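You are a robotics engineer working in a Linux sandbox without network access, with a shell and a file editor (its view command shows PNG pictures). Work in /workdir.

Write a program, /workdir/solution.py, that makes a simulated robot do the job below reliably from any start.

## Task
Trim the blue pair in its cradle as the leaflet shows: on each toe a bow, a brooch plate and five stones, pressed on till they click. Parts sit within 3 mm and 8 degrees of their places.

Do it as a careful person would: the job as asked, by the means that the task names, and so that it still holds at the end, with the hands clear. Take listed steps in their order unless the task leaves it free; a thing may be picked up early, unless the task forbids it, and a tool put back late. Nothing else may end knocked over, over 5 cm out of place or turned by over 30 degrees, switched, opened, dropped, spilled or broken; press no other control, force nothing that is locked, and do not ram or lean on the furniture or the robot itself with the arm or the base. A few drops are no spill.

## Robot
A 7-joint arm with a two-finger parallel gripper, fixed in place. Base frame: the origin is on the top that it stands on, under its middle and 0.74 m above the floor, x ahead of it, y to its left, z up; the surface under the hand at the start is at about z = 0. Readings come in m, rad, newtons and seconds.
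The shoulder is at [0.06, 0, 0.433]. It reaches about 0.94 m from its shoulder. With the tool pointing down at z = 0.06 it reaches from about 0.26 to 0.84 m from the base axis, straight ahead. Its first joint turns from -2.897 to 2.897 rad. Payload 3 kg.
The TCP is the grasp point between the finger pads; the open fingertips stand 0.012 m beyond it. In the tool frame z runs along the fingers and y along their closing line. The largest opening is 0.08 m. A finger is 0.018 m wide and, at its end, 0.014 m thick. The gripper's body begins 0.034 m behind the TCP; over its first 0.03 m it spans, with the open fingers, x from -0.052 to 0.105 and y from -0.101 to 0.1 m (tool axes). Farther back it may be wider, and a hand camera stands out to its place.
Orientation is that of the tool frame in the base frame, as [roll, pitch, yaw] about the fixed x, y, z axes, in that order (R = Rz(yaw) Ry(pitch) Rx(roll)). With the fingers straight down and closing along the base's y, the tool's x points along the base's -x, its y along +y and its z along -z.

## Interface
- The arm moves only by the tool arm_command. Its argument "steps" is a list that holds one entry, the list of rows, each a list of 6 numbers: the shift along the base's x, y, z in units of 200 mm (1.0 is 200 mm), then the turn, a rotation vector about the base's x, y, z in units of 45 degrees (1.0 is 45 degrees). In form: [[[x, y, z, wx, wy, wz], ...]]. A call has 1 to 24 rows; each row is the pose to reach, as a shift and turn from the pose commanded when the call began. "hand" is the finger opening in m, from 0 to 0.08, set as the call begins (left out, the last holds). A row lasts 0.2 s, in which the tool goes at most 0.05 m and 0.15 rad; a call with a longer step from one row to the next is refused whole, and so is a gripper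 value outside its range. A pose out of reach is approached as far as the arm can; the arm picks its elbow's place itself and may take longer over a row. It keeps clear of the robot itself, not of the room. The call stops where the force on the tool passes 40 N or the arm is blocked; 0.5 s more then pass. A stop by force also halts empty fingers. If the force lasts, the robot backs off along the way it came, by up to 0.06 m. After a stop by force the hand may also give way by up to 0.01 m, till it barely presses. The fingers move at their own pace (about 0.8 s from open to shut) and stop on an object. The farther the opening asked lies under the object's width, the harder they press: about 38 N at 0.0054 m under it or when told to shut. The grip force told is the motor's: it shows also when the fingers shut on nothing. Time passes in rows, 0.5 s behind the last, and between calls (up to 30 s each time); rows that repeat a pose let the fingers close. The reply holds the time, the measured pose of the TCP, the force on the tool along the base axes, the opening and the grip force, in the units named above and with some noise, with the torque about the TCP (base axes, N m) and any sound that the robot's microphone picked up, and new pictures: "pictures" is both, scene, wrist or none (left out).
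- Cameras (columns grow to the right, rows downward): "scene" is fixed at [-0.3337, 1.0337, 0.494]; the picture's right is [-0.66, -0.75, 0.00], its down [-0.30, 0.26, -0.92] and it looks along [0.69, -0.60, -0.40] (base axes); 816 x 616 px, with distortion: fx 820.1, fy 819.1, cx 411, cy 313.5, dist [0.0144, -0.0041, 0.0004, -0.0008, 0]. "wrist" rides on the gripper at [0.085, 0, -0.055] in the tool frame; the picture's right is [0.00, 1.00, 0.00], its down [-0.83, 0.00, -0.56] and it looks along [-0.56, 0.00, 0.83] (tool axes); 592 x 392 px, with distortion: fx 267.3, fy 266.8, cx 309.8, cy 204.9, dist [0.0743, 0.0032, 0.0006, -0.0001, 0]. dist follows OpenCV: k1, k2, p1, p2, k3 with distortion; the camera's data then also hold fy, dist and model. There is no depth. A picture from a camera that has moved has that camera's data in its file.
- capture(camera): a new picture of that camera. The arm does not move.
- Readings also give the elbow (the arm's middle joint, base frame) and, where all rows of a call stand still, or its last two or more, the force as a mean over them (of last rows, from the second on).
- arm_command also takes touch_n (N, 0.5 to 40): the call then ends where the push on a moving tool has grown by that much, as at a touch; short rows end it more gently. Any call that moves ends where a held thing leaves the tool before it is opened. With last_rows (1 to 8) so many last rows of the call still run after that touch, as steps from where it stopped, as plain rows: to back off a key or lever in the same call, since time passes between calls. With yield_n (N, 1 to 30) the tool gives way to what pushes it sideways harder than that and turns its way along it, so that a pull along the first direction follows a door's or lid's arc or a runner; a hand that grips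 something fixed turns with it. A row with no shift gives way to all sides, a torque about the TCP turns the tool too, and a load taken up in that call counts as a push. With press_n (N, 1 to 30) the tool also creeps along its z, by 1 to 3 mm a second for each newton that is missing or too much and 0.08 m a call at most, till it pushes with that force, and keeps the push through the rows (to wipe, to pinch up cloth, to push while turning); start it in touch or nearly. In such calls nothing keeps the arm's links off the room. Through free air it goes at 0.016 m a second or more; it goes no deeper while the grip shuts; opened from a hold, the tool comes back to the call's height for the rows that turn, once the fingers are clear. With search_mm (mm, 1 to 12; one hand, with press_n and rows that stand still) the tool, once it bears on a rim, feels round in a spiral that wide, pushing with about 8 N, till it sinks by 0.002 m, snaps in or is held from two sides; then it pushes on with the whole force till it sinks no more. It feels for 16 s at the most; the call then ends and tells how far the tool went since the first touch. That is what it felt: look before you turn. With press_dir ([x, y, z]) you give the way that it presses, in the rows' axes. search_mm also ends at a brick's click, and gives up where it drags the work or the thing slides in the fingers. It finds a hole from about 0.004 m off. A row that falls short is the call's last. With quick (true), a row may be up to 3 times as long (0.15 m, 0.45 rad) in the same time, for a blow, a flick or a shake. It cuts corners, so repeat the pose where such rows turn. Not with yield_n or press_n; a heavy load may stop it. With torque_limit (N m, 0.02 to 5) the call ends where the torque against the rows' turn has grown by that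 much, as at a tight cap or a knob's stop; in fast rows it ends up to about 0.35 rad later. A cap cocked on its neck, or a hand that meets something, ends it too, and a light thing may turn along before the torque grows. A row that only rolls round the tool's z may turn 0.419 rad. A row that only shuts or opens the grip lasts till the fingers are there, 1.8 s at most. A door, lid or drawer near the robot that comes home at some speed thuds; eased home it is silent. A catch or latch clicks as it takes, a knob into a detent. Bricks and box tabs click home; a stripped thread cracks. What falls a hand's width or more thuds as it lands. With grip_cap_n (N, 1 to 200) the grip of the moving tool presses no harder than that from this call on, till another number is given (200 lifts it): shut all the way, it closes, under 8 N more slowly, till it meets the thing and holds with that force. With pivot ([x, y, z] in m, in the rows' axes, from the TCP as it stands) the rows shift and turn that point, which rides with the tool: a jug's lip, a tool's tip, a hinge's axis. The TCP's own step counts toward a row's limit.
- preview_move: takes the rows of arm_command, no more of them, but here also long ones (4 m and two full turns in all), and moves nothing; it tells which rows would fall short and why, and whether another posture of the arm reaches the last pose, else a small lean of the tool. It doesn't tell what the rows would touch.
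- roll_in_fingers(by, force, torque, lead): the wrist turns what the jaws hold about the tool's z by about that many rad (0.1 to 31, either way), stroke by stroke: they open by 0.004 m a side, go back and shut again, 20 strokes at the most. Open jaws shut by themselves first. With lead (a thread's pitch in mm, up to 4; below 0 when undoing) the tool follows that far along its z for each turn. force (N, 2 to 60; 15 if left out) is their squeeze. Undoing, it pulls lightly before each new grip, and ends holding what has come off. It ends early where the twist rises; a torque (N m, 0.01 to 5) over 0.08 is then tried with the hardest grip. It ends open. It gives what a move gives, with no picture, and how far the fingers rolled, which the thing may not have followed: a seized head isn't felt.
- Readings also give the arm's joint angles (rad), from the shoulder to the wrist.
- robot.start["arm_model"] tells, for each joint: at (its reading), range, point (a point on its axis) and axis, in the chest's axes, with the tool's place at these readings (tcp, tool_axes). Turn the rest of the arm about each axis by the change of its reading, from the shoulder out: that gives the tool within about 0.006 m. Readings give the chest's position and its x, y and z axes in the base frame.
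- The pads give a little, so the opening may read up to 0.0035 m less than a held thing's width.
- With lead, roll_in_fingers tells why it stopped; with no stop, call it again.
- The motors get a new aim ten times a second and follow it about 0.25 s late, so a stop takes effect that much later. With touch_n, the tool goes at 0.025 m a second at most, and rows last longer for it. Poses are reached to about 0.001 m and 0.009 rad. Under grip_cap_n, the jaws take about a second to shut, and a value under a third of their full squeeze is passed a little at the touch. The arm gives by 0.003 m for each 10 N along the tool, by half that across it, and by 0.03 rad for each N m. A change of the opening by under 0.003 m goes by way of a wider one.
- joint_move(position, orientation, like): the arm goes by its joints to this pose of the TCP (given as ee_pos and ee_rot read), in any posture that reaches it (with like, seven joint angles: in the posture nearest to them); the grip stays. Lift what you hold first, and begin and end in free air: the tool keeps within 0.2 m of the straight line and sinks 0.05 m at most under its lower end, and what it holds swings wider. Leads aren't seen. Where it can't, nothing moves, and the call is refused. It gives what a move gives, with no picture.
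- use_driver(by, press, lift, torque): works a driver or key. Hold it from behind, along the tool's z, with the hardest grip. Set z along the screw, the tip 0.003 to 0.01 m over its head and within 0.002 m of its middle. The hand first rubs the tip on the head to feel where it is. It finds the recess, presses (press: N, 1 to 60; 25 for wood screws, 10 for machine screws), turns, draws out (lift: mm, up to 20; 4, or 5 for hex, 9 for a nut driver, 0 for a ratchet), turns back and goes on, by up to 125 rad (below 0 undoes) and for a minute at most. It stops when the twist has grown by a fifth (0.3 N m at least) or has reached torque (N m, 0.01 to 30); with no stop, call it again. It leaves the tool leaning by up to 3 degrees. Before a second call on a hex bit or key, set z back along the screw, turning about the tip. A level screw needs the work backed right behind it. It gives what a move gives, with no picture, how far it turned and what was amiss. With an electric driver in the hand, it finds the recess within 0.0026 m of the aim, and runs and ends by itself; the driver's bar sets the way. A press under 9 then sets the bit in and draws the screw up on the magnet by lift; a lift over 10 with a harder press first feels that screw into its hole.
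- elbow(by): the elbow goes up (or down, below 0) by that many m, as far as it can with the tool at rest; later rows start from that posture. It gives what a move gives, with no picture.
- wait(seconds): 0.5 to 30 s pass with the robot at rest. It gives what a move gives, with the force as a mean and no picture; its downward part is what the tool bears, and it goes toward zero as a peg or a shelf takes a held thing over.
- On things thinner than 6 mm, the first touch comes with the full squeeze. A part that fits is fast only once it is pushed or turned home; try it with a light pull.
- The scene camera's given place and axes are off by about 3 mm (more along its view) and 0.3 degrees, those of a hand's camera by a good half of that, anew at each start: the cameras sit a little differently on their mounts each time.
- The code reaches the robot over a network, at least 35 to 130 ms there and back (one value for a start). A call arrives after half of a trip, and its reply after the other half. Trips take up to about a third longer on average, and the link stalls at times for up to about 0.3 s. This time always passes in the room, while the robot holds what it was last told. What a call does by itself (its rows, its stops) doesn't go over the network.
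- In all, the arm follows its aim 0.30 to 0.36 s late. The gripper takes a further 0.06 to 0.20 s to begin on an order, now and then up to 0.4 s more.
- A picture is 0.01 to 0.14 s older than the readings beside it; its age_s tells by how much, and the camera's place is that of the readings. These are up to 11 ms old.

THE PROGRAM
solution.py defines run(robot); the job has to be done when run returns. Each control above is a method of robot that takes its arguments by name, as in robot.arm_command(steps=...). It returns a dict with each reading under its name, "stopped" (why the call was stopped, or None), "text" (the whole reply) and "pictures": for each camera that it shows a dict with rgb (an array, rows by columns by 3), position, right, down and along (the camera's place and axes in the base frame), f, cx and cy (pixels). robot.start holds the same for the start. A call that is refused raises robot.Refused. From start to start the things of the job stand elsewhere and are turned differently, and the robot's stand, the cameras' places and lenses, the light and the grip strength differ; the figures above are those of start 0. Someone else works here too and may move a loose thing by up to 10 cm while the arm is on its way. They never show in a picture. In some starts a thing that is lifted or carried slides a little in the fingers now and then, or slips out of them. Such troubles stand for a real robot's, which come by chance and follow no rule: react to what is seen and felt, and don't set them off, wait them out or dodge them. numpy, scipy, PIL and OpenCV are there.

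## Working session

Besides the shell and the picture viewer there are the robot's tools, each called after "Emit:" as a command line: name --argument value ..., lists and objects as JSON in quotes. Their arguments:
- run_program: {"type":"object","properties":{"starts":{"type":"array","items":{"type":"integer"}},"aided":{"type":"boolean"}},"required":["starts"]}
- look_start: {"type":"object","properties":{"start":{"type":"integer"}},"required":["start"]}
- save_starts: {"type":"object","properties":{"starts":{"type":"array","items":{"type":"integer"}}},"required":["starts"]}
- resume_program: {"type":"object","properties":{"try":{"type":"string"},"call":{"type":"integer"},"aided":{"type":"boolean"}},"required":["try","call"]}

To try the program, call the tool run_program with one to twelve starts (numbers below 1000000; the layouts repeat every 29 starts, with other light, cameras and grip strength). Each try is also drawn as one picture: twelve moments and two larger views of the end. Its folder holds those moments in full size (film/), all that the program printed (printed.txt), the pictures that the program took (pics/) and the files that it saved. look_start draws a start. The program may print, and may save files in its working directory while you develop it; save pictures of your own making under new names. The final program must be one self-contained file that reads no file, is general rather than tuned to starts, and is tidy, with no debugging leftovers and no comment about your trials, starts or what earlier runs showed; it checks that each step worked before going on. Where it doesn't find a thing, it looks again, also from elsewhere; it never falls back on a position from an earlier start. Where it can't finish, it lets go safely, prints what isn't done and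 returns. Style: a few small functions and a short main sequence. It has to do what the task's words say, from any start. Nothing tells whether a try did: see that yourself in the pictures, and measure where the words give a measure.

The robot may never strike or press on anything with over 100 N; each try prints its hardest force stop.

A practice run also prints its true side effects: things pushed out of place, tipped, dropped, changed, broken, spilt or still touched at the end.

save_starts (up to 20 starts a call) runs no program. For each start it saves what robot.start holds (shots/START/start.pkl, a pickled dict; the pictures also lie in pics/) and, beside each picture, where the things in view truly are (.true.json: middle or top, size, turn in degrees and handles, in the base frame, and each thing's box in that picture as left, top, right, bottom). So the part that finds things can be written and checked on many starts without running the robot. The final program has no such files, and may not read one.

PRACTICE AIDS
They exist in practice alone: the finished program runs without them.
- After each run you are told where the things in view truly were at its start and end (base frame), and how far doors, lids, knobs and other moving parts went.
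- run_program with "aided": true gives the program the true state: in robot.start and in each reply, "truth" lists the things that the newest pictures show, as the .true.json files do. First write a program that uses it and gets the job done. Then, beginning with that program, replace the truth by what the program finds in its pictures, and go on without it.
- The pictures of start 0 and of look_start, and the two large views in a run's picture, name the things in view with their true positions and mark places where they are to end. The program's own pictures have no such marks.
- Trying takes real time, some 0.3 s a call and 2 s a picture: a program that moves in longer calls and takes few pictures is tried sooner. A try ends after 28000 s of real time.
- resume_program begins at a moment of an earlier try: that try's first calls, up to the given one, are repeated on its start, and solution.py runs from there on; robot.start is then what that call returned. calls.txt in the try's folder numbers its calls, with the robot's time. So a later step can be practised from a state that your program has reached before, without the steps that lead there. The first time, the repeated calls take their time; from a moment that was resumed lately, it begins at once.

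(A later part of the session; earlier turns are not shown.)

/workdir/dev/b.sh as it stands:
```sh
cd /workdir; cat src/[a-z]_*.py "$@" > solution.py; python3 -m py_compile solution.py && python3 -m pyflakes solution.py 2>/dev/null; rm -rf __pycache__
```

```bash
cd /workdir && cat src/h_main.py; grep -n "def view" -B2 -A14 src/*.py; sed -n '/PLANTED/,$p' runs/055_start446/out.txt | cut -c1-200
```

```text
# ---------------------------------------------------------------- the job

ATTEMPTS = 9
CREEP = 1.8                 # how far a toe may be left from the middle of its play


@dataclass(eq=False)
class Step:
    name: str
    kind: Kind
    host: object = None     # the step whose part this one's goes on
    slot: np.ndarray = None
    part: Thing = None

    @property
    def site(self):
        return self.host.part.place @ self.slot


def leaflet_steps(cradle):
    """Shoes, bows, brooch plates, pink stones, centre stones."""
    shoes = [Step(kind.name, kind, cradle, slot) for kind, slot in zip(SHOES, SHOE_SLOTS)]
    bows = [Step(f'bow on the {shoe.name}', BOW, shoe, pose(z=45)) for shoe in shoes]
    plates = [Step(f'brooch plate on the {bow.host.name}', PLATE, bow, pose(z=6)) for bow in bows]
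    stones = [Step(f'{kind.name} on the {plate.host.host.name}', kind, plate, pose(x, y, 3))
              for kind, places in ((PINK_STONE, PINS), (GREEN_STONE, [(0, 0)]))
              for plate in plates for x, y in places]
    return shoes + bows + plates + stones


def next_step(bench, steps):
    """The first open step. Of two shoes, the one nearer to the cradle, unless it lacks room."""
    def rank(step):
        for shoe in bench.loose(step.kind):
            options = pick_options(bench, shoe, step.site)
            cost = next(bench.ranked(options, 0.3, 5, ignored=[shoe]), [np.inf])[0]
            return cost > 20, norm(shoe.middle - step.host.part.middle)
        return True, np.inf

    pending = [step for step in steps if step.part is None]
    return min((step for step in pending if step.kind in SHOES), key=rank, default=pending[0])


def hemmed_in(bench, stone, shoes):
    """Whether shoes in the cradle would leave the hand a much worse way to a stone, or none."""
    def best_cost():
        return next(bench.ranked(options, 0.3, 8, ignored=bench.loose(*STONES)), [np.inf])[0]

    options = pick_options(bench, stone)
    cost = best_cost()
    with bench.expecting(shoes):
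        return best_cost() > cost + 6


def move_aside(bench, lead, expected):
    """Put a stone where it is in the way of nothing, nor of some things that are expected."""
    for stone in examine_small(bench, lead)[:1]:
        pick(bench, stone)
        with bench.expecting(expected):
            set_down(bench)


def make_room(bench, shoes, attempt):
    """Before the shoes go in, move the stones that these would hem in."""
    with bench.expecting(shoes):
        if bench.arm.load:
            set_down(bench)
    if attempt:
        survey(bench)
    for lead in bench.loose(*STONES):
        near = lead in bench.things and apart(lead.place, shoes[0].parent.place) < 270
        if near and lead.score > 0.25 and hemmed_in(bench, lead, shoes):
            move_aside(bench, lead, shoes)


def pick_out(bench, part, site):
    """Pick a part; or else move the nearest of the stones that crowd it, or push it clear."""
    try:
        pick(bench, part, site)
    except NoRoom:
        crowd = [stone for stone in bench.obstacles([part]) if stone in bench.loose(*STONES)
                 and apart(stone.place, part.place) < 70]
        if crowd:
            move_aside(bench, min(crowd, key=lambda stone: apart(stone.place, part.place)), [])
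        elif part.kind in SHOES:
            raise
        else:
            nudge_out(bench, part)


def fetch(bench, kind, site):
    """Take a part of a kind in a grip that can seat it."""
    arm = bench.arm
    for _ in range(4):
        if arm.load is None:
            part = locate(bench, kind, site)
            bench.decoys += [part.middle] * (kind in STONES)
            pick_out(bench, part, site)
        if arm.load:
            if any(seat_options(bench, arm.load, inv(arm.load.local), site, arm.width)):
                return arm.load
            set_down(bench)
    raise Setback(f'the {kind.name} could not be gripped so that it can be seated')


def misplacement(kind, site, place):
    """Distance and turn of a pose from a site, in shares of what is put up with."""
    turned = min(norm(turn_between(site @ turn, place)) for turn in kind.turns)
    most = (3.2, 2.3) if kind in SHOES else (2.8, 30 if kind in STONES else 7)
    return max(norm(site[:3, 3] - place[:3, 3]) / most[0], turned / most[1])


def verify_shoe(bench, shoe, step):
    """The pose of a shoe that was let go of, if it stands in its place."""
    bench.arm.rise(90)
    views = shoe_views(bench, shoe)
    place, quality = fit_shoe(views, shoe.kind, shoe.place)
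    check_host(bench, step.host.part, views)
    if quality > 0.4 and misplacement(shoe.kind, step.site, place) < 1:
        return fit(shoe.kind.shape, step.site, views, (3, 3, 0, 2), 4)[0]
    return None


def verify_trimming(bench, part, step):
    """The pose of a trimming that was let go of, if one of two looks shows it in its place."""
    kind = part.kind
    turn = min(kind.turns, key=lambda turn: norm(turn_between(step.site @ turn, part.place)))
    bench.arm.rise(50, picture=True)
    for again in (False, True):
        view = bench.look(part.middle, CLOSE, 15) if again else bench.arm.view()
        if again:
            with suppress(Setback):
                check_host(bench, step.host.part, [view])
        site = step.site @ turn
        place, quality = fit(kind.shape, site, [view], (2, 2, 0, 5), 4)
        if quality > 0.4 and misplacement(kind, site, place) < 1:
            return site if kind in STONES else place
    return None


def do_step(bench, steps, attempt):
    arm = bench.arm
    if arm.load and (attempt % 2 == 0 or arm.load.kind in SHOES):
        set_down(bench)
    if attempt and not arm.load:
        survey(bench, closely=attempt % 3 == 2)
    step = next_step(bench, steps)
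    inspect(bench, step.host.part)
    part = fetch(bench, step.kind, step.site)
    seat(bench, step.site)
    place = (verify_shoe if step.kind in SHOES else verify_trimming)(bench, part, step)
    if place is None:
        raise Setback(f'the {step.kind.name} does not sit in its place')
    part.parent = step.host.part
    part.seen_at(place)
    step.part = part


def straighten(bench, parts, lift, limit, attempt):
    """Put right the bows, plates and shoes that have turned or crept as the stones went on."""
    for _ in range(3):
        true = True
        for part in parts:
            inspect(bench, part)
            creep = apart(part.place, due_place(bench, part)) if part.kind is PLATE else 0
            if abs(askew(bench, part)) > limit + attempt / 4 or creep > CREEP + attempt / 8:
                set_true(bench, part, lift)
                true = False
        if true:
            return
    raise Setback('a bow, plate or shoe stays out of true')


def firm_up(bench, stones, attempt):
    """If a stone was heard to pop loose, press on each, the latest first, until it clicks again."""
    for stone in stones[::-1]:
        if bench.arm.clicks < len(stones):
            push_home(bench, stone)
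    if bench.arm.clicks < len(stones) and attempt == 0:
        raise Setback('a stone that came loose has not clicked again')


def recover(bench):
    """Get clear of whatever the hand has met, and note a part that it has lost."""
    arm = bench.arm
    arm.ease()
    if arm.lost_load:
        part, arm.load = arm.load, None
        part.hand_to(None)
        part.local[2, 3] = bench.floor(part.middle, trimmings=True)
    arm.follow(straight(arm.aim, raised(arm.aim, 25), 8))
    if arm.contorted or not arm.load:
        bench.withdraw()


def retire(bench, attempt):
    if bench.arm.load:
        set_down(bench)
    bench.withdraw()


def persist(bench, action, *arguments):
    """Try something until it works; tells whether it has."""
    troubles = Setback, bench.arm.robot.Refused
    for attempt in range(ATTEMPTS):
        try:
            action(bench, *arguments, attempt)
            return True
        except troubles as trouble:
            print(f'Setback: {trouble}')
        with suppress(*troubles):
            recover(bench)
    return False


def trim(bench, steps):
    """Take the steps. Before and after the centre stones, see that all sits square and fast."""
    for stage, lift, limit in ((steps[:-2], 1.2, 3.5), (steps, 0.0, 5.0)):
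        while any(step.part is None for step in stage):
            if not persist(bench, do_step, stage):
                return [step.name for step in steps if step.part is None]
        parts = [step.part for step in stage]
        true = persist(bench, straighten, parts[2:6], lift, limit)
        persist(bench, firm_up, parts[6:])
    fast = bench.arm.clicks >= len(parts[6:])
    return ['setting the parts true'] * (not true) + ['fastening a stone'] * (not fast)


def run(robot):
    bench, cradle = Bench(robot), Step('cradle', CRADLE)
    steps = leaflet_steps(cradle)
    undone = [step.name for step in steps]
    if persist(bench, explore):
        cradle.part = bench.loose(CRADLE)[0]
        persist(bench, make_room, [Thing(step.kind, step.slot, cradle.part) for step in steps[:2]])
        undone = trim(bench, steps)
    persist(bench, retire)
    print('Not done: ' + ', '.join(undone) if undone else 'Both shoes are trimmed.')
src/d_arm.py-112-        return [apply(load.local, skin([block], 4 + load.kind.radius / 8)) for block in boxes]
src/d_arm.py-113-
src/d_arm.py:114:    def view(self, blanked=True):
src/d_arm.py-115-        """The wrist's latest picture, by default without the fingers and what they hold."""
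src/d_arm.py-116-        view = View(self.reply['pictures']['wrist'], self.place @ self.mount)
src/d_arm.py-117-        for points in (*fingers(self.width), *self.load_parts()) if blanked else ():
src/d_arm.py-118-            view.hide(apply(self.place, points))
src/d_arm.py-119-        return view
src/d_arm.py-120-
src/d_arm.py-121-    def polar(self, hand):
src/d_arm.py-122-        """Polar pose with the twist by which the wrist gets there."""
src/d_arm.py-123-        values = polar(hand)
src/d_arm.py-124-        nearest = wrapped(values[3], self.wrist - 180)
src/d_arm.py-125-        values[3] = nearest if TWIST[0] < nearest < TWIST[1] else wrapped(nearest, -135)
src/d_arm.py-126-        return values
src/d_arm.py-127-
src/d_arm.py-128-    def effort(self, hand):
--
src/f_find.py-46-
src/f_find.py-47-
src/f_find.py:48:def views_round(bench, point, height, slant):
src/f_find.py-49-    azimuth = polar(pose(*point))[0]
src/f_find.py-50-    return [bench.look(point, height, slant, azimuth + twist) for twist in (-70, 45, 160)]
src/f_find.py-51-
src/f_find.py-52-
src/f_find.py-53-def towards_camera(view, point, rise):
src/f_find.py-54-    """The point that is so much higher on the same line of sight."""
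src/f_find.py-55-    ray = view.eye[:3, 3] - point
src/f_find.py-56-    return point + ray * rise / ray[2]
src/f_find.py-57-
src/f_find.py-58-
src/f_find.py-59-def visits(points, point):
src/f_find.py-60-    return sum(norm(spot[:2] - point[:2]) < 15 for spot in points)
src/f_find.py-61-
src/f_find.py-62-
[34 76] PLANTED straddle [374.0, 616.4, 17.3, 94.0, 0.2, -0.1]
[36 78] sightings [('brooc', [374.7, 617.3, 11.6], 0, 1.7)] 
[42 91] best_fit ([446.7, 580.3, 22.5], 'tilt', 3, 'q0.86') 
[42 91] face_is_right (True, 3) 
[42 91] locate ('brooch plate', [446.7, 580.3, 21.9, 90.8, -3.3, 0.3]) (2s)
[49 102] pick ([0.0, -0.3, 9.3, 90.0, -0.1, 0.0], 'w', 36.8, 'polar', [56.0, 697.0, 57.0, 124.0, -0.0, -3.0], 'grip', 25.8) 
```

```bash
cd /workdir && sed -n 170,305p src/f_find.py; sed -n 375,425p src/f_find.py; for s in 446 449 451 464; do echo == $s; grep -v "^\[[0-9]* [0-9]*\]  *\(\.\|preview\)" runs/055_start$s/out.txt | tail -12 | cut -c1-170; done
```

```text
    calibrate(bench)
    survey(bench)


def sightings(bench, view, kinds, point, reach):
    """The loose small parts that a close view shows about a point, the clearest first."""
    def levels(centre, spread):
        return {bench.floor(centre + (x, y, 0), trimmings)
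                for x, y in product((-spread, 0, spread), repeat=2)
                for trimmings in {False, bool(point[2] > ALOFT)}}

    found = []
    for kind, level in product(kinds, levels(point, reach / 2) | levels(point, 5)):
        for shape, yaws, rest in [(kind.shape, kind.yaws, pose()), *kind.fallen]:
            for score, place in scan(view, shape, pose(*point[:2], level), (reach, reach),
                                     kind.step / 1.5, yaws, 0.5, close=True)[:4]:
                place, quality = fit(shape, place, [view], (2, 2, 0, 8), 2.5)
                wary = level > ALOFT or visits(bench.decoys, place[:3, 3])
                if score + quality > (1.5 if wary else 1.15) and level in levels(place[:3, 3], 4):
                    found.append(Thing(kind, place @ rest, None, score + quality))
    distinct = [thing for thing in bench.things if thing.kind in kinds and thing.parent]
    for thing in sorted(found, key=lambda thing: -thing.score):
        alone = all(norm(thing.middle - seen.middle) > 1.8 * thing.kind.radius for seen in distinct)
        if alone and bench.sight_room(thing.middle + (0, 0, 5), view, bench.loose(*kinds)) > -3:
            distinct.append(thing)
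    return [thing for thing in distinct if thing.parent is None]


def open_side(bench, point):
    """The yaw for a look at a point that is partly hidden; another after each fruitless look."""
    clearance = bench.gauge(bench.loose(*FLATS, *STONES), 15)
    ray = np.outer(np.arange(20, 90, 4), (-0.36, 0, 1))
    rooms = {yaw: clearance(apply(pose(*point, yaw), ray))[0] for yaw in range(0, 360, 45)}
    if min(rooms.values()) > 10:
        return None
    return sorted(rooms, key=rooms.get, reverse=True)[visits(bench.barren, point) % 4]


def examine_small(bench, lead):
    """Put what a close look shows in the place of a lead and of its neighbours.

    Off the mat, where unknown things may stand, the hand keeps high until a part has shown.
    """
    kinds, point = STONES if lead.kind in STONES else [lead.kind], lead.middle
    for height in [1.7 * CLOSE] * (bench.floor(point) < MAT_TOP) + [CLOSE]:
        view = bench.look(point, height, 20, open_side(bench, point))
        for thing in bench.loose(MAT, RACK):
            thing.seen_at(fit(thing.kind.shape, thing.place, [view], (1.5, 1.5, 0, 0.2), 4)[0])
        found = sightings(bench, view, kinds, point, 40)
        if not found:
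            break
    bench.forget([thing for thing in bench.loose(*kinds) if norm(thing.middle - point) < 33
                  or any(norm(thing.middle - seen.middle) < 18 for seen in found)])
    bench.things += found
    return [thing for thing in found if norm(thing.middle - point) < 25]


def leaning_guesses(views, kind, ground):
    """Poses near a point in which a bow or plate may lie on something."""
    return [pose(*towards_camera(view, place[:3, 3], rise), heading(place), pitch, roll)
            for _, place, view in matches(views, kind, raised(ground, 12), (80, 80), 0.25)[:5]
            for rise in (-10, 0, 10, 20)
            for pitch, roll in ((0, 0), (30, 0), (-30, 0), (0, 30), (0, -30))]


def edgewise_guesses(views, kind, ground):
    """Poses near a point in which a bow or plate may stand on its edge."""
    attitudes = [pose(yaw=yaw, pitch=pitch) @ pose(kind.shape[:, 0].min())
                 for pitch, period in ((90, 180), (60, 360)) for yaw in range(0, period, 10)]
    found = sweep(views, kind.shape, ground, (75, 75), attitudes)
    return [place for _, place in nlargest(10, found, key=itemgetter(0))]


def best_fit(views, kind, guesses):
    fits = [(pose(), 0)] + [fit(kind.shape, guess, views, (5, 5, 5, 8, 12, 12), 7)
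                            for guess in guesses]
    return max((fit(kind.shape, place, views, (3, 3, 3, 5, 8, 8), 4)
                for place, _ in nlargest(8, fits, key=itemgetter(1))), key=itemgetter(1))


def face_is_right(views, kind, place):
    """Whether a pose has the part's top on the right side: a plate's is where its pins show."""
    if kind is BOW:
        return tilt(place) < 90
    votes = 0
    for view in views:
        eye = apply(inv(place), view.eye[:3, 3])
        lobes = [plan_grid(place @ pose(x, y, 3 * (eye[2] > 0)), (2.5, 2.5), 0.5) for x, y in PINS]
        grey = view.colours(view.project(np.reshape(lobes, (4, -1, 3)))).mean(-1)
        speckled = np.sign(np.median(grey.std(1) / grey.mean(1)) - 0.09)
        votes += np.nan_to_num(speckled) * (eye[2] / norm(eye)) ** 3
    return votes >= 0


def grounded(bench, kind, place):
    """A fitted pose, let down a little if the part would float above what is under it."""
    gap = [point[2] - bench.floor(point) for point in apply(place, skin(kind.solid, 5))]
    return raised(place, -np.clip(min((one for one in gap if one > -2), default=0), 0, 3))


def lies_plainly(bench, part):
    """Whether the latest picture shows a bow or plate level, face up and propped on nothing."""
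    floors = map(bench.floor, apply(part.place, part.kind.shape[::4, :3]))
    return (part.score > 1.55 and max(floors) < part.place[2, 3] + 1
            and face_is_right([bench.arm.view()], part.kind, part.place))


def blank_out(views, things):
    for view, thing in product(views, things):
        for corners in apply(thing.place, thing.kind.corners):
            view.hide(corners)


def examine_flat(bench, lead):
    """Like examine_small; a bow or plate that does not lie plainly is looked at from all round."""
    kind, found = lead.kind, examine_small(bench, lead)
    if found and lies_plainly(bench, found[0]):
        return found
    ground = pose(*lead.middle[:2], max(bench.floor(lead.middle), lead.middle[2] - 24))
    for guesses, slant, steepest in ((leaning_guesses, 12, 50), (edgewise_guesses, 35, 180)):
        views = views_round(bench, ground[:3, 3] + (0, 0, 12), 152 - slant, slant)
        blank_out(views, [thing for thing in bench.things if thing.kind is kind and thing.parent])
        place, quality = best_fit(views, kind, guesses(views, kind, ground))
        if quality > 0.55 and tilt(place) < steepest:
            if not face_is_right(views, kind, place):
                place = place @ pose(z=kind.shape[0, 2], pitch=180)
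            bench.forget([thing for thing in bench.loose(kind) if apart(thing.place, place) < 25])
            bench.things.append(Thing(kind, grounded(bench, kind, place), None, 1 + quality))
            return bench.things[-1:]
    return found


def askew(bench, part):
    """How far a bow or plate is turned on its post."""
    return wrapped(4 * (heading(part.place) - heading(bench.loose(CRADLE)[0].place))) / 4

    if quality < 0.5:
        return []
    for other in bench.loose(kind):
        other.kind = lead.kind
    lead.kind, lead.local, lead.score = kind, place, 1.0
    floors = {bench.floor(apply(place, (x, y, 0))) for x, y in ((0, -25), (0, 25), (158, 0))}
    if len(floors) == 1 and not lead.toppled:
        level = pose(*place[:2, 3], max(floors), heading(place))
        level, match = fit(kind.shape, level, views, (3, 3, 0, 2), 5)
        lead.local = level if match > quality - 0.15 else place
    return [lead]


def locate(bench, kind, site):
    """A loose part of a kind, preferably near its site, as a close look has just shown it."""
    def promise(thing):
        if thing.kind is not kind:
            return 0.5 * thing.score * (thing.score < 0.7)
        return min(thing.score, 0.7) + (thing.place[2, 3] > ALOFT)

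    def appeal(thing):
        return promise(thing) - apart(thing.place, site) / 4000

    examine = examine_shoe if kind in SHOES else examine_flat if kind in FLATS else examine_small
    for _ in range(5):
        leads = bench.loose(*STONES) if kind in STONES else bench.loose(kind)
        lead = max(leads, key=appeal, default=None)
        if lead is None or promise(lead) == 0:
            break
        found = examine(bench, lead)
        for thing in found:
            if thing.kind is kind:
                return thing
        if not found:
            bench.barren.append(lead.place[:3, 3])
            bench.forget([lead])
            if lead.score > 0.5:
                break
    raise Setback(f'no {kind.name} was found')


== 446
[23 45]    fit find [1.7, -0.1, 0.0, -0.0, 0.0, 0.0] q0.97
[23 45] take_stock mat [345, 223, 0] 0 s1.00; leafl [552, 428, 0] 0 s1.00; cradl [375, 220, 9] 0 s1.00; right [313, 1, 9] -0 s0.91; left  [406, -161, 9] -167 s0.90; rack 
[23 45] explore DONE (23s)
[25 60] sightings [('brooc', [373.3, 580.2, 23.6], 0, 1.85)] 
[25 60] locate ('brooch plate', [373.3, 580.2, 21.0, 0.3, 0.0, 0.0]) 
[30 68] pick ([-0.0, 0.0, 9.6, -0.0, 0.1, 0.0], 'w', 36.6, 'polar', [62.0, 659.0, 56.0, -61.0, 0.0, 0.0], 'grip', 26.0) 
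[34 76] PLANTED straddle [374.0, 616.4, 17.3, 94.0, 0.2, -0.1]
[36 78] sightings [('brooc', [374.7, 617.3, 11.6], 0, 1.7)] 
[42 91] best_fit ([446.7, 580.3, 22.5], 'tilt', 3, 'q0.86') 
[42 91] face_is_right (True, 3) 
[42 91] locate ('brooch plate', [446.7, 580.3, 21.9, 90.8, -3.3, 0.3]) (2s)
[49 102] pick ([0.0, -0.3, 9.3, 90.0, -0.1, 0.0], 'w', 36.8, 'polar', [56.0, 697.0, 57.0, 124.0, -0.0, -3.0], 'grip', 25.8) 
== 449
[22 43] explore DONE (23s)
[24 58] sightings [('brooc', [709.4, 182.6, 23.6], 0, 1.84)] 
[24 58] locate ('brooch plate', [709.4, 182.6, 21.0, 44.7, 0.0, 0.0]) 
[30 69] pick ([-0.0, 0.1, 10.3, -90.0, -0.0, 0.0], 'w', 37.0, 'polar', [16.0, 675.0, 57.0, -61.0, 0.0, -0.0], 'grip', 27.3) 
[34 77] PLANTED straddle [734.8, 206.9, 17.7, 138.9, -0.0, 0.1]
[36 82]     elbow [-1.056, -0.628, 1.337, 2.48, 0.766, 0.976, -1.342] [-0.48, -0.211, 0.785, 2.525, 0.215, 0.77, -0.942]
[37 84]     joint_move [-0.48, -0.211, 0.785, 2.525, 0.215, 0.77, -0.942] [0.297, -0.143, 0.003, 2.52, -0.002, 0.766, -0.784]
[39 87] sightings [('brooc', [735.3, 209.1, 11.6], 0, 1.7)] 
[45 101] best_fit ([761.6, 128.3, 20.9], 'tilt', 1, 'q0.75') 
[45 101] face_is_right (True, 3) 
[45 101] locate ('brooch plate', [761.6, 128.3, 20.9, 44.7, 1.2, 0.0]) (2s)
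[52 113] pick ([-0.0, -1.1, 10.1, 90.0, 0.0, 0.0], 'w', 37.8, 'polar', [10.0, 713.0, 57.0, 124.0, 0.0, 1.0], 'grip', 27.2) 
== 451
[22 43] explore DONE (23s)
[24 58] sightings [('brooc', [372.6, 630.8, 23.6], 0, 1.82)] 
[24 58] locate ('brooch plate', [372.6, 630.8, 21.0, 89.8, 0.0, 0.0]) 
[30 69] pick ([-0.0, -0.1, 10.1, -90.0, 0.2, 0.0], 'w', 36.8, 'polar', [64.0, 704.0, 56.0, -64.0, 0.0, -0.0], 'grip', 38.9) 
[34 77] PLANTED straddle [372.5, 670.3, 17.1, -176.3, -0.0, -0.1]
[36 82]     elbow [-0.009, -0.337, 1.15, 2.506, 0.424, 0.826, -1.1] [0.075, -0.284, 1.066, 2.51, 0.347, 0.806, -1.042]
[37 84]     joint_move [0.075, -0.284, 1.066, 2.51, 0.347, 0.806, -1.042] [1.141, -0.143, -0.005, 2.522, -0.003, 0.761, -0.78]
[39 88] sightings [('brooc', [371.3, 671.6, 11.6], 0, 1.57)] 
[45 102] best_fit ([447.1, 629.3, 21.5], 'tilt', 0, 'q0.74') 
[45 102] face_is_right (True, 3) 
[45 102] locate ('brooch plate', [447.1, 629.3, 21.2, 0.1, 0.5, -0.0]) (2s)
[51 112] pick ([1.0, -0.0, 9.9, 180.0, -0.3, 0.0], 'w', 37.2, 'polar', [58.0, 739.0, 56.0, 121.0, -1.0, 0.0], 'grip', 40.0) 
== 464
[22 44]    fit find [1.8, 0.0, 0.0, -0.0, 0.0, 0.0] q0.97
[22 44] take_stock mat [344, 323, 0] 0 s1.00; leafl [545, 553, 0] 0 s1.00; cradl [375, 320, 9] 0 s1.00; left  [468, -87, 9] 172 s0.95; right [411, 140, 9] -12 s0.88; rack
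[22 44] explore DONE (23s)
[24 59] sightings [('brooc', [372.6, 680.3, 23.6], 0, 1.9)] 
[24 59] locate ('brooch plate', [372.6, 680.3, 21.0, 0.1, 0.0, 0.0]) 
[30 68] pick ([0.2, -0.0, 9.5, 0.0, -0.1, -0.0], 'w', 36.6, 'polar', [65.0, 748.0, 56.0, -65.0, -0.0, 0.0], 'grip', 28.6) 
[34 76] PLANTED straddle [371.2, 643.7, 17.6, 94.1, 0.1, -0.2]
[36 78] sightings [('brooc', [371.2, 644.5, 11.6], 0, 1.59)] 
[42 91] best_fit ([447.1, 680.8, 21.2], 'tilt', 1, 'q0.80') 
[42 91] face_is_right (True, 3) 
[42 91] locate ('brooch plate', [447.1, 680.8, 21.1, -0.4, 0.2, -0.5]) (2s)
[51 104] pick ([0.5, 0.5, 11.3, -135.0, 15.1, 0.0], 'w', 47.9, 'polar', [60.0, 784.0, 57.0, 164.0, 15.0, 0.0], 'grip', 29.5) 
```

```bash
cd /workdir && sh dev/b.sh; tail -3 solution.py; awk 'length>100' solution.py | wc -l; python3 dev/lint.py; wc -l solution.py; grep -n "truth\|open(\|pickle\|_say" solution.py; grep -n "arm.view(" solution.py; cp solution.py dev/solution_056.py; rm -rf src_056; cp -r src src_056
```

```text
        undone = trim(bench, steps)
    persist(bench, retire)
    print('Not done: ' + ', '.join(undone) if undone else 'Both shoes are trimmed.')
0
long scan 34
retire unused {'attempt'}
unused def __init__
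unused def __post_init__
unused def __init__
unused def __init__
long route 33
undefined set()
blank runs 0 trailing 0 "se 'Both shoes are trimmed.')\n"
2002 solution.py
998:        return self.arm.view()
1274:            and face_is_right([bench.arm.view()], part.kind, part.place))
1537:    near, far = (fit(moved(part.kind.shape, inv(pivot)), seeming @ pivot, [arm.view(blanked=False)],
1582:    if in_sight and fit(kind.shape, part.place, [arm.view()], (2, 2, 1, 1), 4)[1] < 0.3:
1894:        view = bench.look(part.middle, CLOSE, 15) if again else bench.arm.view()
```

Emit:
run_program --starts '[466,467,468,469,470,471,472,473,474,475]'

```text
start 466: the program ran to its end; ended at 685 s after 374 calls; force stops 0; side effects: none; picture: runs/056_start466/film.png
truly, at the start (base frame, m): shoe cradle middle [0.513, -0.035, 0.027], turned 49.0 degrees; blue left shoe middle [0.25, -0.271, 0.063], turned 45.0 degrees; blue right shoe middle [0.331, -0.19, 0.063], turned 45.0 degrees; white bow middle [0.644, 0.318, 0.024], turned -135.0 degrees; gold brooch plate middle [0.745, 0.217, 0.025], turned -135.0 degrees; white bow middle [0.692, 0.27, 0.024], turned -135.0 degrees; gold brooch plate middle [0.797, 0.165, 0.025], turned -135.0 degrees; pink stone middle [0.73, 0.151, 0.015], turned -100.0 degrees; pink stone middle [0.566, 0.342, 0.015], turned -68.0 degrees; pink stone middle [0.716, 0.339, 0.015], turned 103.0 degrees; pink stone middle [0.652, 0.181, 0.015], turned 171.0 degrees; green centre stone middle [0.775, 0.086, 0.018], turned 108.0 degrees; pink stone middle [0.8, 0.242, 0.015], turned 4.0 degrees; pink stone middle [0.483, 0.283, 0.006], turned 63.0 degrees; pink stone middle [0.528, 0.196, 0.015], turned 169.0 degrees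; pink stone middle [0.375, 0.095, 0.015], turned -86.0 degrees
truly, at the end (base frame, m): shoe cradle middle [0.513, -0.036, 0.027], turned 49.0 degrees; blue left shoe middle [0.55, 0.006, 0.081], turned -131.0 degrees; blue right shoe middle [0.477, -0.079, 0.081], turned -131.0 degrees; white bow middle [0.519, -0.116, 0.075], turned -131.0 degrees; gold brooch plate middle [0.52, -0.116, 0.082], turned -41.0 degrees; white bow middle [0.593, -0.03, 0.075], turned -132.0 degrees; gold brooch plate middle [0.593, -0.03, 0.082], turned 137.0 degrees; pink stone middle [0.592, -0.013, 0.087], turned 174.0 degrees; pink stone middle [0.521, -0.133, 0.087], turned -157.0 degrees; pink stone middle [0.536, -0.115, 0.087], turned 155.0 degrees; pink stone middle [0.61, -0.029, 0.087], turned 129.0 degrees; green centre stone middle [0.52, -0.116, 0.09], turned 81.0 degrees; pink stone middle [0.503, -0.117, 0.087], turned 99.0 degrees; pink stone middle [0.518, -0.099, 0.087], turned 8.0 degrees; pink stone middle [0.576, -0.03, 0.087], turned 171.0 degrees; pink stone middle [0.594, -0.047, 0.087], turned 37.0 degrees
Setback: the arm was stopped: stopped in row 16: the held thing left the tool; the commanded pose is now the measured one
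Both shoes are trimmed.

start 467: the program ran to its end; ended at 703 s after 427 calls; force stops 1, the hardest at 40 N; side effects: none; picture: runs/056_start467/film.png
truly, at the start (base frame, m): shoe cradle middle [0.395, -0.001, 0.027], turned -171.0 degrees; blue left shoe middle [0.424, -0.347, 0.063], turned -79.0 degrees; blue right shoe middle [0.369, -0.2, 0.063], turned 90.0 degrees; white bow middle [0.23, 0.38, 0.024], turned -90.0 degrees; gold brooch plate middle [0.373, 0.38, 0.025], turned -90.0 degrees; white bow middle [0.298, 0.38, 0.024], turned -90.0 degrees; gold brooch plate middle [0.447, 0.38, 0.025], turned -90.0 degrees; pink stone middle [0.318, 0.477, 0.015], turned 79.0 degrees; pink stone middle [0.311, 0.25, 0.015], turned -147.0 degrees; pink stone middle [0.407, 0.246, 0.015], turned -77.0 degrees; pink stone middle [0.405, 0.197, 0.015], turned 73.0 degrees; green centre stone middle [0.173, 0.322, 0.018], turned 80.0 degrees; pink stone middle [0.518, 0.291, 0.015], turned 48.0 degrees; pink stone middle [0.229, 0.323, 0.015], turned -17.0 degrees; pink stone middle [0.225, 0.217, 0.015], turned -16.0 degrees; pink stone middle [0.451, 0.445, 0.015], turned 162.0 degrees
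truly, at the end (base frame, m): shoe cradle middle [0.395, -0.001, 0.027], turned -171.0 degrees; blue left shoe middle [0.34, -0.007, 0.081], turned 9.0 degrees; blue right shoe middle [0.45, 0.01, 0.081], turned 9.0 degrees; white bow middle [0.442, 0.066, 0.075], turned -170.0 degrees; gold brooch plate middle [0.331, 0.049, 0.082], turned -81.0 degrees; white bow middle [0.331, 0.048, 0.075], turned -170.0 degrees; gold brooch plate middle [0.441, 0.066, 0.082], turned -84.0 degrees; pink stone middle [0.452, 0.079, 0.087], turned 160.0 degrees; pink stone middle [0.321, 0.035, 0.087], turned -50.0 degrees; pink stone middle [0.345, 0.039, 0.087], turned -82.0 degrees; pink stone middle [0.341, 0.062, 0.087], turned 141.0 degrees; green centre stone middle [0.441, 0.066, 0.09], turned -2.0 degrees; pink stone middle [0.428, 0.077, 0.087], turned 162.0 degrees; pink stone middle [0.43, 0.053, 0.087], turned -25.0 degrees; pink stone middle [0.318, 0.059, 0.087], turned -22.0 degrees; pink stone middle [0.454, 0.055, 0.087], turned 109.0 degrees
Both shoes are trimmed.

start 468: the program ran to its end; ended at 619 s after 364 calls; force stops 0; side effects: none; picture: runs/056_start468/film.png
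truly, at the start (base frame, m): shoe cradle middle [0.202, -0.372, 0.027], turned -82.0 degrees; blue left shoe middle [-0.115, -0.368, 0.063], turned 0.0 degrees; blue right shoe middle [0.0, -0.368, 0.063], turned 0.0 degrees; white bow middle [0.58, -0.23, 0.024], turned -180.0 degrees; gold brooch plate middle [0.58, -0.373, 0.025], turned 180.0 degrees; white bow middle [0.58, -0.298, 0.024], turned -180.0 degrees; gold brooch plate middle [0.58, -0.447, 0.025], turned 180.0 degrees; pink stone middle [0.642, -0.519, 0.015], turned 88.0 degrees; pink stone middle [0.507, -0.216, 0.015], turned 44.0 degrees; pink stone middle [0.664, -0.483, 0.015], turned -147.0 degrees; pink stone middle [0.398, -0.337, 0.015], turned 92.0 degrees; green centre stone middle [0.646, -0.264, 0.018], turned -25.0 degrees; pink stone middle [0.165, -0.206, 0.015], turned 84.0 degrees; pink stone middle [0.427, -0.335, 0.015], turned -31.0 degrees; pink stone middle [0.367, -0.464, 0.015], turned -62.0 degrees; pink stone middle [0.525, -0.174, 0.015], turned -151.0 degrees
truly, at the end (base frame, m): shoe cradle middle [0.202, -0.372, 0.027], turned -82.0 degrees; blue left shoe middle [0.208, -0.427, 0.081], turned 98.0 degrees; blue right shoe middle [0.194, -0.317, 0.081], turned 97.0 degrees; white bow middle [0.138, -0.324, 0.075], turned 98.0 degrees; gold brooch plate middle [0.137, -0.323, 0.082], turned -172.0 degrees; white bow middle [0.153, -0.436, 0.075], turned 98.0 degrees; gold brooch plate middle [0.153, -0.436, 0.082], turned -171.0 degrees; pink stone middle [0.127, -0.337, 0.087], turned 50.0 degrees; pink stone middle [0.147, -0.31, 0.087], turned -36.0 degrees; pink stone middle [0.151, -0.334, 0.087], turned -60.0 degrees; pink stone middle [0.143, -0.449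, 0.087], turned 119.0 degrees; green centre stone middle [0.138, -0.324, 0.09], turned -76.0 degrees; pink stone middle [0.139, -0.426, 0.087], turned 153.0 degrees; pink stone middle [0.166, -0.445, 0.087], turned 10.0 degrees; pink stone middle [0.162, -0.422, 0.087], turned 158.0 degrees; pink stone middle [0.124, -0.313, 0.087], turned -113.0 degrees
Both shoes are trimmed.

start 469: the program ran to its end; ended at 607 s after 342 calls; force stops 0; side effects: none; picture: runs/056_start469/film.png
truly, at the start (base frame, m): shoe cradle middle [0.375, 0.27, 0.027], turned -90.0 degrees; blue left shoe middle [0.368, -0.065, 0.063], turned 90.0 degrees; blue right shoe middle [0.368, 0.05, 0.063], turned 90.0 degrees; white bow middle [0.23, 0.63, 0.024], turned -90.0 degrees; gold brooch plate middle [0.373, 0.63, 0.025], turned -90.0 degrees; white bow middle [0.298, 0.63, 0.024], turned -90.0 degrees; gold brooch plate middle [0.447, 0.63, 0.025], turned -90.0 degrees; pink stone middle [0.452, 0.448, 0.015], turned 97.0 degrees; pink stone middle [0.253, 0.447, 0.015], turned -151.0 degrees; pink stone middle [0.405, 0.439, 0.015], turned 178.0 degrees; pink stone middle [0.356, 0.716, 0.015], turned -53.0 degrees; green centre stone middle [0.175, 0.444, 0.018], turned -161.0 degrees; pink stone middle [0.5, 0.408, 0.015], turned 24.0 degrees; pink stone middle [0.444, 0.543, 0.015], turned -42.0 degrees; pink stone middle [0.304, 0.693, 0.015], turned -83.0 degrees; pink stone middle [0.172, 0.589, 0.015], turned 55.0 degrees
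truly, at the end (base frame, m): shoe cradle middle [0.375, 0.27, 0.027], turned -90.0 degrees; blue left shoe middle [0.373, 0.214, 0.081], turned 90.0 degrees; blue right shoe middle [0.373, 0.326, 0.081], turned 89.0 degrees; white bow middle [0.316, 0.327, 0.075], turned -89.0 degrees; gold brooch plate middle [0.317, 0.214, 0.082], turned 180.0 degrees; white bow middle [0.317, 0.213, 0.075], turned -90.0 degrees; gold brooch plate middle [0.317, 0.327, 0.082], turned -177.0 degrees; pink stone middle [0.305, 0.226, 0.087], turned 8.0 degrees; pink stone middle [0.329, 0.225, 0.087], turned -166.0 degrees; pink stone middle [0.305, 0.315, 0.087], turned -4.0 degrees; green centre stone middle [0.317, 0.213, 0.09], turned 154.0 degrees; pink stone middle [0.305, 0.202, 0.087], turned 82.0 degrees; pink stone middle [0.329, 0.316, 0.087], turned -114.0 degrees; pink stone middle [0.304, 0.339, 0.087], turned -156.0 degrees; pink stone middle [0.328, 0.34, 0.087], turned 101.0 degrees; green centre stone middle [0.316, 0.327, 0.09], turned 82.0 degrees
Both shoes are trimmed.

start 470: the program ran to its end; ended at 614 s after 359 calls; force stops 0; side effects: none; picture: runs/056_start470/film.png
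truly, at the start (base frame, m): shoe cradle middle [0.421, -0.11, 0.027], turned -135.0 degrees; blue left shoe middle [0.179, -0.342, 0.063], turned 45.0 degrees; blue right shoe middle [0.26, -0.261, 0.063], turned 45.0 degrees; white bow middle [0.573, 0.247, 0.024], turned -135.0 degrees; gold brooch plate middle [0.674, 0.146, 0.025], turned -135.0 degrees; white bow middle [0.621, 0.199, 0.024], turned -135.0 degrees; gold brooch plate middle [0.726, 0.094, 0.025], turned -135.0 degrees; pink stone middle [0.476, 0.032, 0.015], turned 60.0 degrees; pink stone middle [0.332, 0.1, 0.015], turned 174.0 degrees; pink stone middle [0.455, 0.064, 0.015], turned -52.0 degrees; pink stone middle [0.529, 0.182, 0.015], turned 130.0 degrees; green centre stone middle [0.457, 0.168, 0.018], turned -134.0 degrees; pink stone middle [0.808, 0.11, 0.015], turned -53.0 degrees; pink stone middle [0.588, -0.066, 0.015], turned 123.0 degrees; pink stone middle [0.378, 0.104, 0.015], turned 165.0 degrees; pink stone middle [0.427, 0.148, 0.015], turned 85.0 degrees
truly, at the end (base frame, m): shoe cradle middle [0.421, -0.11, 0.027], turned -135.0 degrees; blue left shoe middle [0.381, -0.148, 0.081], turned 45.0 degrees; blue right shoe middle [0.459, -0.068, 0.081], turned 45.0 degrees; white bow middle [0.419, -0.027, 0.075], turned -135.0 degrees; gold brooch plate middle [0.34, -0.108, 0.082], turned -45.0 degrees; white bow middle [0.34, -0.109, 0.075], turned -135.0 degrees; gold brooch plate middle [0.419, -0.028, 0.082], turned -48.0 degrees; pink stone middle [0.323, -0.108, 0.087], turned 31.0 degrees; pink stone middle [0.357, -0.108, 0.087], turned -158.0 degrees; pink stone middle [0.436, -0.028, 0.087], turned 127.0 degrees; green centre stone middle [0.341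, -0.108, 0.09], turned -179.0 degrees; pink stone middle [0.42, -0.011, 0.087], turned -40.0 degrees; pink stone middle [0.418, -0.045, 0.087], turned 46.0 degrees; pink stone middle [0.34, -0.091, 0.087], turned 106.0 degrees; pink stone middle [0.402, -0.027, 0.087], turned 83.0 degrees; green centre stone middle [0.419, -0.028, 0.09], turned 130.0 degrees
Both shoes are trimmed.

start 471: the program ran to its end; ended at 646 s after 371 calls; force stops 0; side effects: none; picture: runs/056_start471/film.png
truly, at the start (base frame, m): shoe cradle middle [0.375, 0.22, 0.027], turned -90.0 degrees; blue left shoe middle [0.368, -0.115, 0.063], turned 90.0 degrees; blue right shoe middle [0.368, 0.0, 0.063], turned 90.0 degrees; white bow middle [0.23, 0.58, 0.024], turned -90.0 degrees; gold brooch plate middle [0.373, 0.58, 0.025], turned -90.0 degrees; white bow middle [0.298, 0.58, 0.024], turned -90.0 degrees; gold brooch plate middle [0.447, 0.58, 0.025], turned -90.0 degrees; pink stone middle [0.244, 0.436, 0.015], turned 21.0 degrees; pink stone middle [0.186, 0.432, 0.015], turned -121.0 degrees; pink stone middle [0.468, 0.474, 0.015], turned 28.0 degrees; pink stone middle [0.43, 0.396, 0.015], turned 67.0 degrees; green centre stone middle [0.473, 0.408, 0.018], turned -95.0 degrees; pink stone middle [0.494, 0.366, 0.015], turned -116.0 degrees; pink stone middle [0.186, 0.27, 0.015], turned -10.0 degrees; pink stone middle [0.298, 0.366, 0.015], turned -128.0 degrees; pink stone middle [0.22, 0.658, 0.015], turned 112.0 degrees
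truly, at the end (base frame, m): shoe cradle middle [0.375, 0.22, 0.027], turned -90.0 degrees; blue left shoe middle [0.373, 0.165, 0.081], turned 91.0 degrees; blue right shoe middle [0.372, 0.276, 0.081], turned 89.0 degrees; white bow middle [0.316, 0.277, 0.075], turned -91.0 degrees; gold brooch plate middle [0.317, 0.164, 0.082], turned -180.0 degrees; white bow middle [0.317, 0.164, 0.075], turned -90.0 degrees; gold brooch plate middle [0.316, 0.277, 0.082], turned 178.0 degrees; pink stone middle [0.327, 0.265, 0.087], turned -25.0 degrees; pink stone middle [0.328, 0.289, 0.087], turned -63.0 degrees; pink stone middle [0.304, 0.29, 0.087], turned -3.0 degrees; pink stone middle [0.305, 0.152, 0.087], turned -111.0 degrees; green centre stone middle [0.317, 0.164, 0.09], turned -126.0 degrees; pink stone middle [0.305, 0.176, 0.087], turned -71.0 degrees; pink stone middle [0.329, 0.176, 0.087], turned 142.0 degrees; pink stone middle [0.303, 0.266, 0.087], turned 171.0 degrees; green centre stone middle [0.316, 0.277, 0.09], turned -154.0 degrees
Both shoes are trimmed.

start 472: the program ran to its end; ended at 764 s after 436 calls; force stops 0; side effects: none; picture: runs/056_start472/film.png
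truly, at the start (base frame, m): shoe cradle middle [0.413, 0.186, 0.027], turned 179.0 degrees; blue left shoe middle [0.449, -0.15, 0.063], turned -88.0 degrees; blue right shoe middle [0.365, -0.037, 0.063], turned 95.0 degrees; white bow middle [0.23, 0.58, 0.024], turned -90.0 degrees; gold brooch plate middle [0.373, 0.58, 0.025], turned -90.0 degrees; white bow middle [0.298, 0.58, 0.024], turned -90.0 degrees; gold brooch plate middle [0.447, 0.58, 0.025], turned -90.0 degrees; pink stone middle [0.441, 0.419, 0.015], turned -51.0 degrees; pink stone middle [0.48, 0.441, 0.015], turned -17.0 degrees; pink stone middle [0.144, 0.456, 0.006], turned -44.0 degrees; pink stone middle [0.305, 0.639, 0.015], turned 7.0 degrees; green centre stone middle [0.206, 0.643, 0.018], turned -17.0 degrees; pink stone middle [0.199, 0.469, 0.015], turned 2.0 degrees; pink stone middle [0.311, 0.364, 0.015], turned 21.0 degrees; pink stone middle [0.228, 0.207, 0.015], turned 109.0 degrees; pink stone middle [0.23, 0.368, 0.015], turned -118.0 degrees
truly, at the end (base frame, m): shoe cradle middle [0.413, 0.186, 0.027], turned 179.0 degrees; blue left shoe middle [0.357, 0.188, 0.081], turned -1.0 degrees; blue right shoe middle [0.469, 0.186, 0.081], turned -2.0 degrees; white bow middle [0.471, 0.243, 0.075], turned 179.0 degrees; gold brooch plate middle [0.357, 0.245, 0.082], turned -90.0 degrees; white bow middle [0.358, 0.244, 0.075], turned 179.0 degrees; gold brooch plate middle [0.471, 0.243, 0.082], turned -91.0 degrees; pink stone middle [0.369, 0.233, 0.087], turned -97.0 degrees; pink stone middle [0.484, 0.255, 0.087], turned 28.0 degrees; pink stone middle [0.459, 0.232, 0.087], turned -2.0 degrees; pink stone middle [0.483, 0.231, 0.087], turned -88.0 degrees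; green centre stone middle [0.471, 0.243, 0.09], turned -1.0 degrees; pink stone middle [0.46, 0.256, 0.087], turned -73.0 degrees; pink stone middle [0.369, 0.257, 0.087], turned 68.0 degrees; pink stone middle [0.345, 0.257, 0.087], turned -145.0 degrees; pink stone middle [0.345, 0.233, 0.087], turned -45.0 degrees
Setback: the pink stone did not go home
Both shoes are trimmed.

start 473: the program ran to its end; ended at 716 s after 399 calls; force stops 0; side effects: none; picture: runs/056_start473/film.png
truly, at the start (base frame, m): shoe cradle middle [0.375, 0.27, 0.027], turned -90.0 degrees; blue left shoe middle [0.332, -0.043, 0.063], turned 90.0 degrees; blue right shoe middle [0.368, 0.05, 0.063], turned 90.0 degrees; white bow middle [0.23, 0.63, 0.024], turned -90.0 degrees; gold brooch plate middle [0.373, 0.63, 0.025], turned -90.0 degrees; white bow middle [0.298, 0.63, 0.024], turned -90.0 degrees; gold brooch plate middle [0.447, 0.63, 0.025], turned -90.0 degrees; pink stone middle [0.308, 0.699, 0.015], turned 97.0 degrees; pink stone middle [0.278, 0.723, 0.015], turned -15.0 degrees; pink stone middle [0.225, 0.489, 0.015], turned 113.0 degrees; pink stone middle [0.358, 0.709, 0.015], turned -80.0 degrees; green centre stone middle [0.499, 0.439, 0.018], turned -166.0 degrees; pink stone middle [0.436, 0.495, 0.015], turned -70.0 degrees; pink stone middle [0.163, 0.678, 0.015], turned -5.0 degrees; pink stone middle [0.507, 0.5, 0.015], turned -33.0 degrees; pink stone middle [0.262, 0.443, 0.015], turned 55.0 degrees
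truly, at the end (base frame, m): shoe cradle middle [0.375, 0.27, 0.027], turned -90.0 degrees; blue left shoe middle [0.374, 0.214, 0.081], turned 91.0 degrees; blue right shoe middle [0.374, 0.327, 0.081], turned 90.0 degrees; white bow middle [0.318, 0.327, 0.075], turned -89.0 degrees; gold brooch plate middle [0.318, 0.213, 0.082], turned 1.0 degrees; white bow middle [0.318, 0.213, 0.075], turned -89.0 degrees; gold brooch plate middle [0.318, 0.326, 0.082], turned 1.0 degrees; pink stone middle [0.306, 0.338, 0.087], turned 31.0 degrees; pink stone middle [0.33, 0.338, 0.087], turned 46.0 degrees; pink stone middle [0.306, 0.201, 0.087], turned 174.0 degrees; pink stone middle [0.33, 0.314, 0.087], turned -110.0 degrees; green centre stone middle [0.318, 0.213, 0.09], turned 153.0 degrees; pink stone middle [0.306, 0.314, 0.087], turned 40.0 degrees; pink stone middle [0.33, 0.225, 0.087], turned -3.0 degrees; pink stone middle [0.306, 0.225, 0.087], turned -61.0 degrees; green centre stone middle [0.318, 0.327, 0.09], turned -113.0 degrees
Setback: the fingers did not close on the centre stone
Both shoes are trimmed.

start 474: the program ran to its end; ended at 640 s after 399 calls; force stops 0; side effects: none; picture: runs/056_start474/film.png
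truly, at the start (base frame, m): shoe cradle middle [0.375, 0.22, 0.027], turned -90.0 degrees; blue left shoe middle [0.43, -0.136, 0.063], turned 92.0 degrees; blue right shoe middle [0.368, 0.0, 0.063], turned 90.0 degrees; white bow middle [0.23, 0.58, 0.024], turned -90.0 degrees; gold brooch plate middle [0.373, 0.58, 0.025], turned -90.0 degrees; white bow middle [0.298, 0.58, 0.024], turned -90.0 degrees; gold brooch plate middle [0.447, 0.58, 0.025], turned -90.0 degrees; pink stone middle [0.263, 0.434, 0.015], turned 78.0 degrees; pink stone middle [0.214, 0.655, 0.015], turned -84.0 degrees; pink stone middle [0.458, 0.41, 0.015], turned -97.0 degrees; pink stone middle [0.468, 0.506, 0.015], turned -35.0 degrees; green centre stone middle [0.508, 0.552, 0.018], turned -109.0 degrees; pink stone middle [0.095, 0.551, 0.006], turned -32.0 degrees; pink stone middle [0.411, 0.51, 0.015], turned -29.0 degrees; pink stone middle [0.247, 0.376, 0.015], turned -101.0 degrees; pink stone middle [0.397, 0.674, 0.015], turned 140.0 degrees
truly, at the end (base frame, m): shoe cradle middle [0.375, 0.22, 0.027], turned -90.0 degrees; blue left shoe middle [0.374, 0.163, 0.081], turned 90.0 degrees; blue right shoe middle [0.374, 0.276, 0.081], turned 90.0 degrees; white bow middle [0.317, 0.276, 0.075], turned -89.0 degrees; gold brooch plate middle [0.318, 0.162, 0.082], turned 0.0 degrees; white bow middle [0.317, 0.163, 0.075], turned -89.0 degrees; gold brooch plate middle [0.317, 0.276, 0.082], turned 0.0 degrees; pink stone middle [0.306, 0.15, 0.087], turned 122.0 degrees; pink stone middle [0.329, 0.264, 0.087], turned -150.0 degrees; pink stone middle [0.305, 0.288, 0.087], turned -64.0 degrees; green centre stone middle [0.317, 0.276, 0.09], turned -124.0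 degrees; pink stone middle [0.305, 0.264, 0.087], turned 12.0 degrees; pink stone middle [0.33, 0.175, 0.087], turned 31.0 degrees; pink stone middle [0.306, 0.174, 0.087], turned -132.0 degrees; pink stone middle [0.329, 0.288, 0.087], turned -145.0 degrees; green centre stone middle [0.317, 0.163, 0.09], turned 122.0 degrees
Both shoes are trimmed.

start 475: the program ran to its end; ended at 708 s after 447 calls; force stops 0; side effects: none; picture: runs/056_start475/film.png
truly, at the start (base frame, m): shoe cradle middle [0.375, 0.22, 0.027], turned -90.0 degrees; blue left shoe middle [0.35, -0.172, 0.063], turned -78.0 degrees; blue right shoe middle [0.368, 0.0, 0.063], turned 90.0 degrees; white bow middle [0.23, 0.58, 0.024], turned -90.0 degrees; gold brooch plate middle [0.373, 0.58, 0.025], turned -90.0 degrees; white bow middle [0.298, 0.58, 0.024], turned -90.0 degrees; gold brooch plate middle [0.447, 0.58, 0.025], turned -90.0 degrees; pink stone middle [0.32, 0.463, 0.015], turned -58.0 degrees; pink stone middle [0.197, 0.385, 0.015], turned 135.0 degrees; pink stone middle [0.257, 0.38, 0.015], turned 106.0 degrees; pink stone middle [0.399, 0.457, 0.015], turned -139.0 degrees; green centre stone middle [0.379, 0.07, 0.018], turned -109.0 degrees; pink stone middle [0.447, 0.378, 0.015], turned -54.0 degrees; pink stone middle [0.455, 0.426, 0.015], turned 28.0 degrees; pink stone middle [-0.005, 0.374, 0.006], turned 93.0 degrees; pink stone middle [0.397, 0.394, 0.015], turned -111.0 degrees
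truly, at the end (base frame, m): shoe cradle middle [0.375, 0.22, 0.027], turned -90.0 degrees; blue left shoe middle [0.374, 0.163, 0.081], turned 91.0 degrees; blue right shoe middle [0.372, 0.276, 0.081], turned 90.0 degrees; white bow middle [0.316, 0.277, 0.075], turned -90.0 degrees; gold brooch plate middle [0.317, 0.162, 0.082], turned -180.0 degrees; white bow middle [0.317, 0.163, 0.075], turned -90.0 degrees; gold brooch plate middle [0.316, 0.277, 0.082], turned -179.0 degrees; pink stone middle [0.328, 0.265, 0.087], turned -28.0 degrees; pink stone middle [0.305, 0.174, 0.087], turned 152.0 degrees; pink stone middle [0.304, 0.265, 0.087], turned -76.0 degrees; green centre stone middle [0.318, 0.163, 0.09], turned -124.0 degrees; pink stone middle [0.306, 0.15, 0.087], turned 113.0 degrees; pink stone middle [0.327, 0.289, 0.087], turned 61.0 degrees; pink stone middle [0.303, 0.289, 0.087], turned 21.0 degrees; pink stone middle [0.329, 0.174, 0.087], turned -106.0 degrees; green centre stone middle [0.316, 0.277, 0.09], turned 180.0 degrees
Setback: the pink stone has slipped out
Both shoes are trimmed.
```

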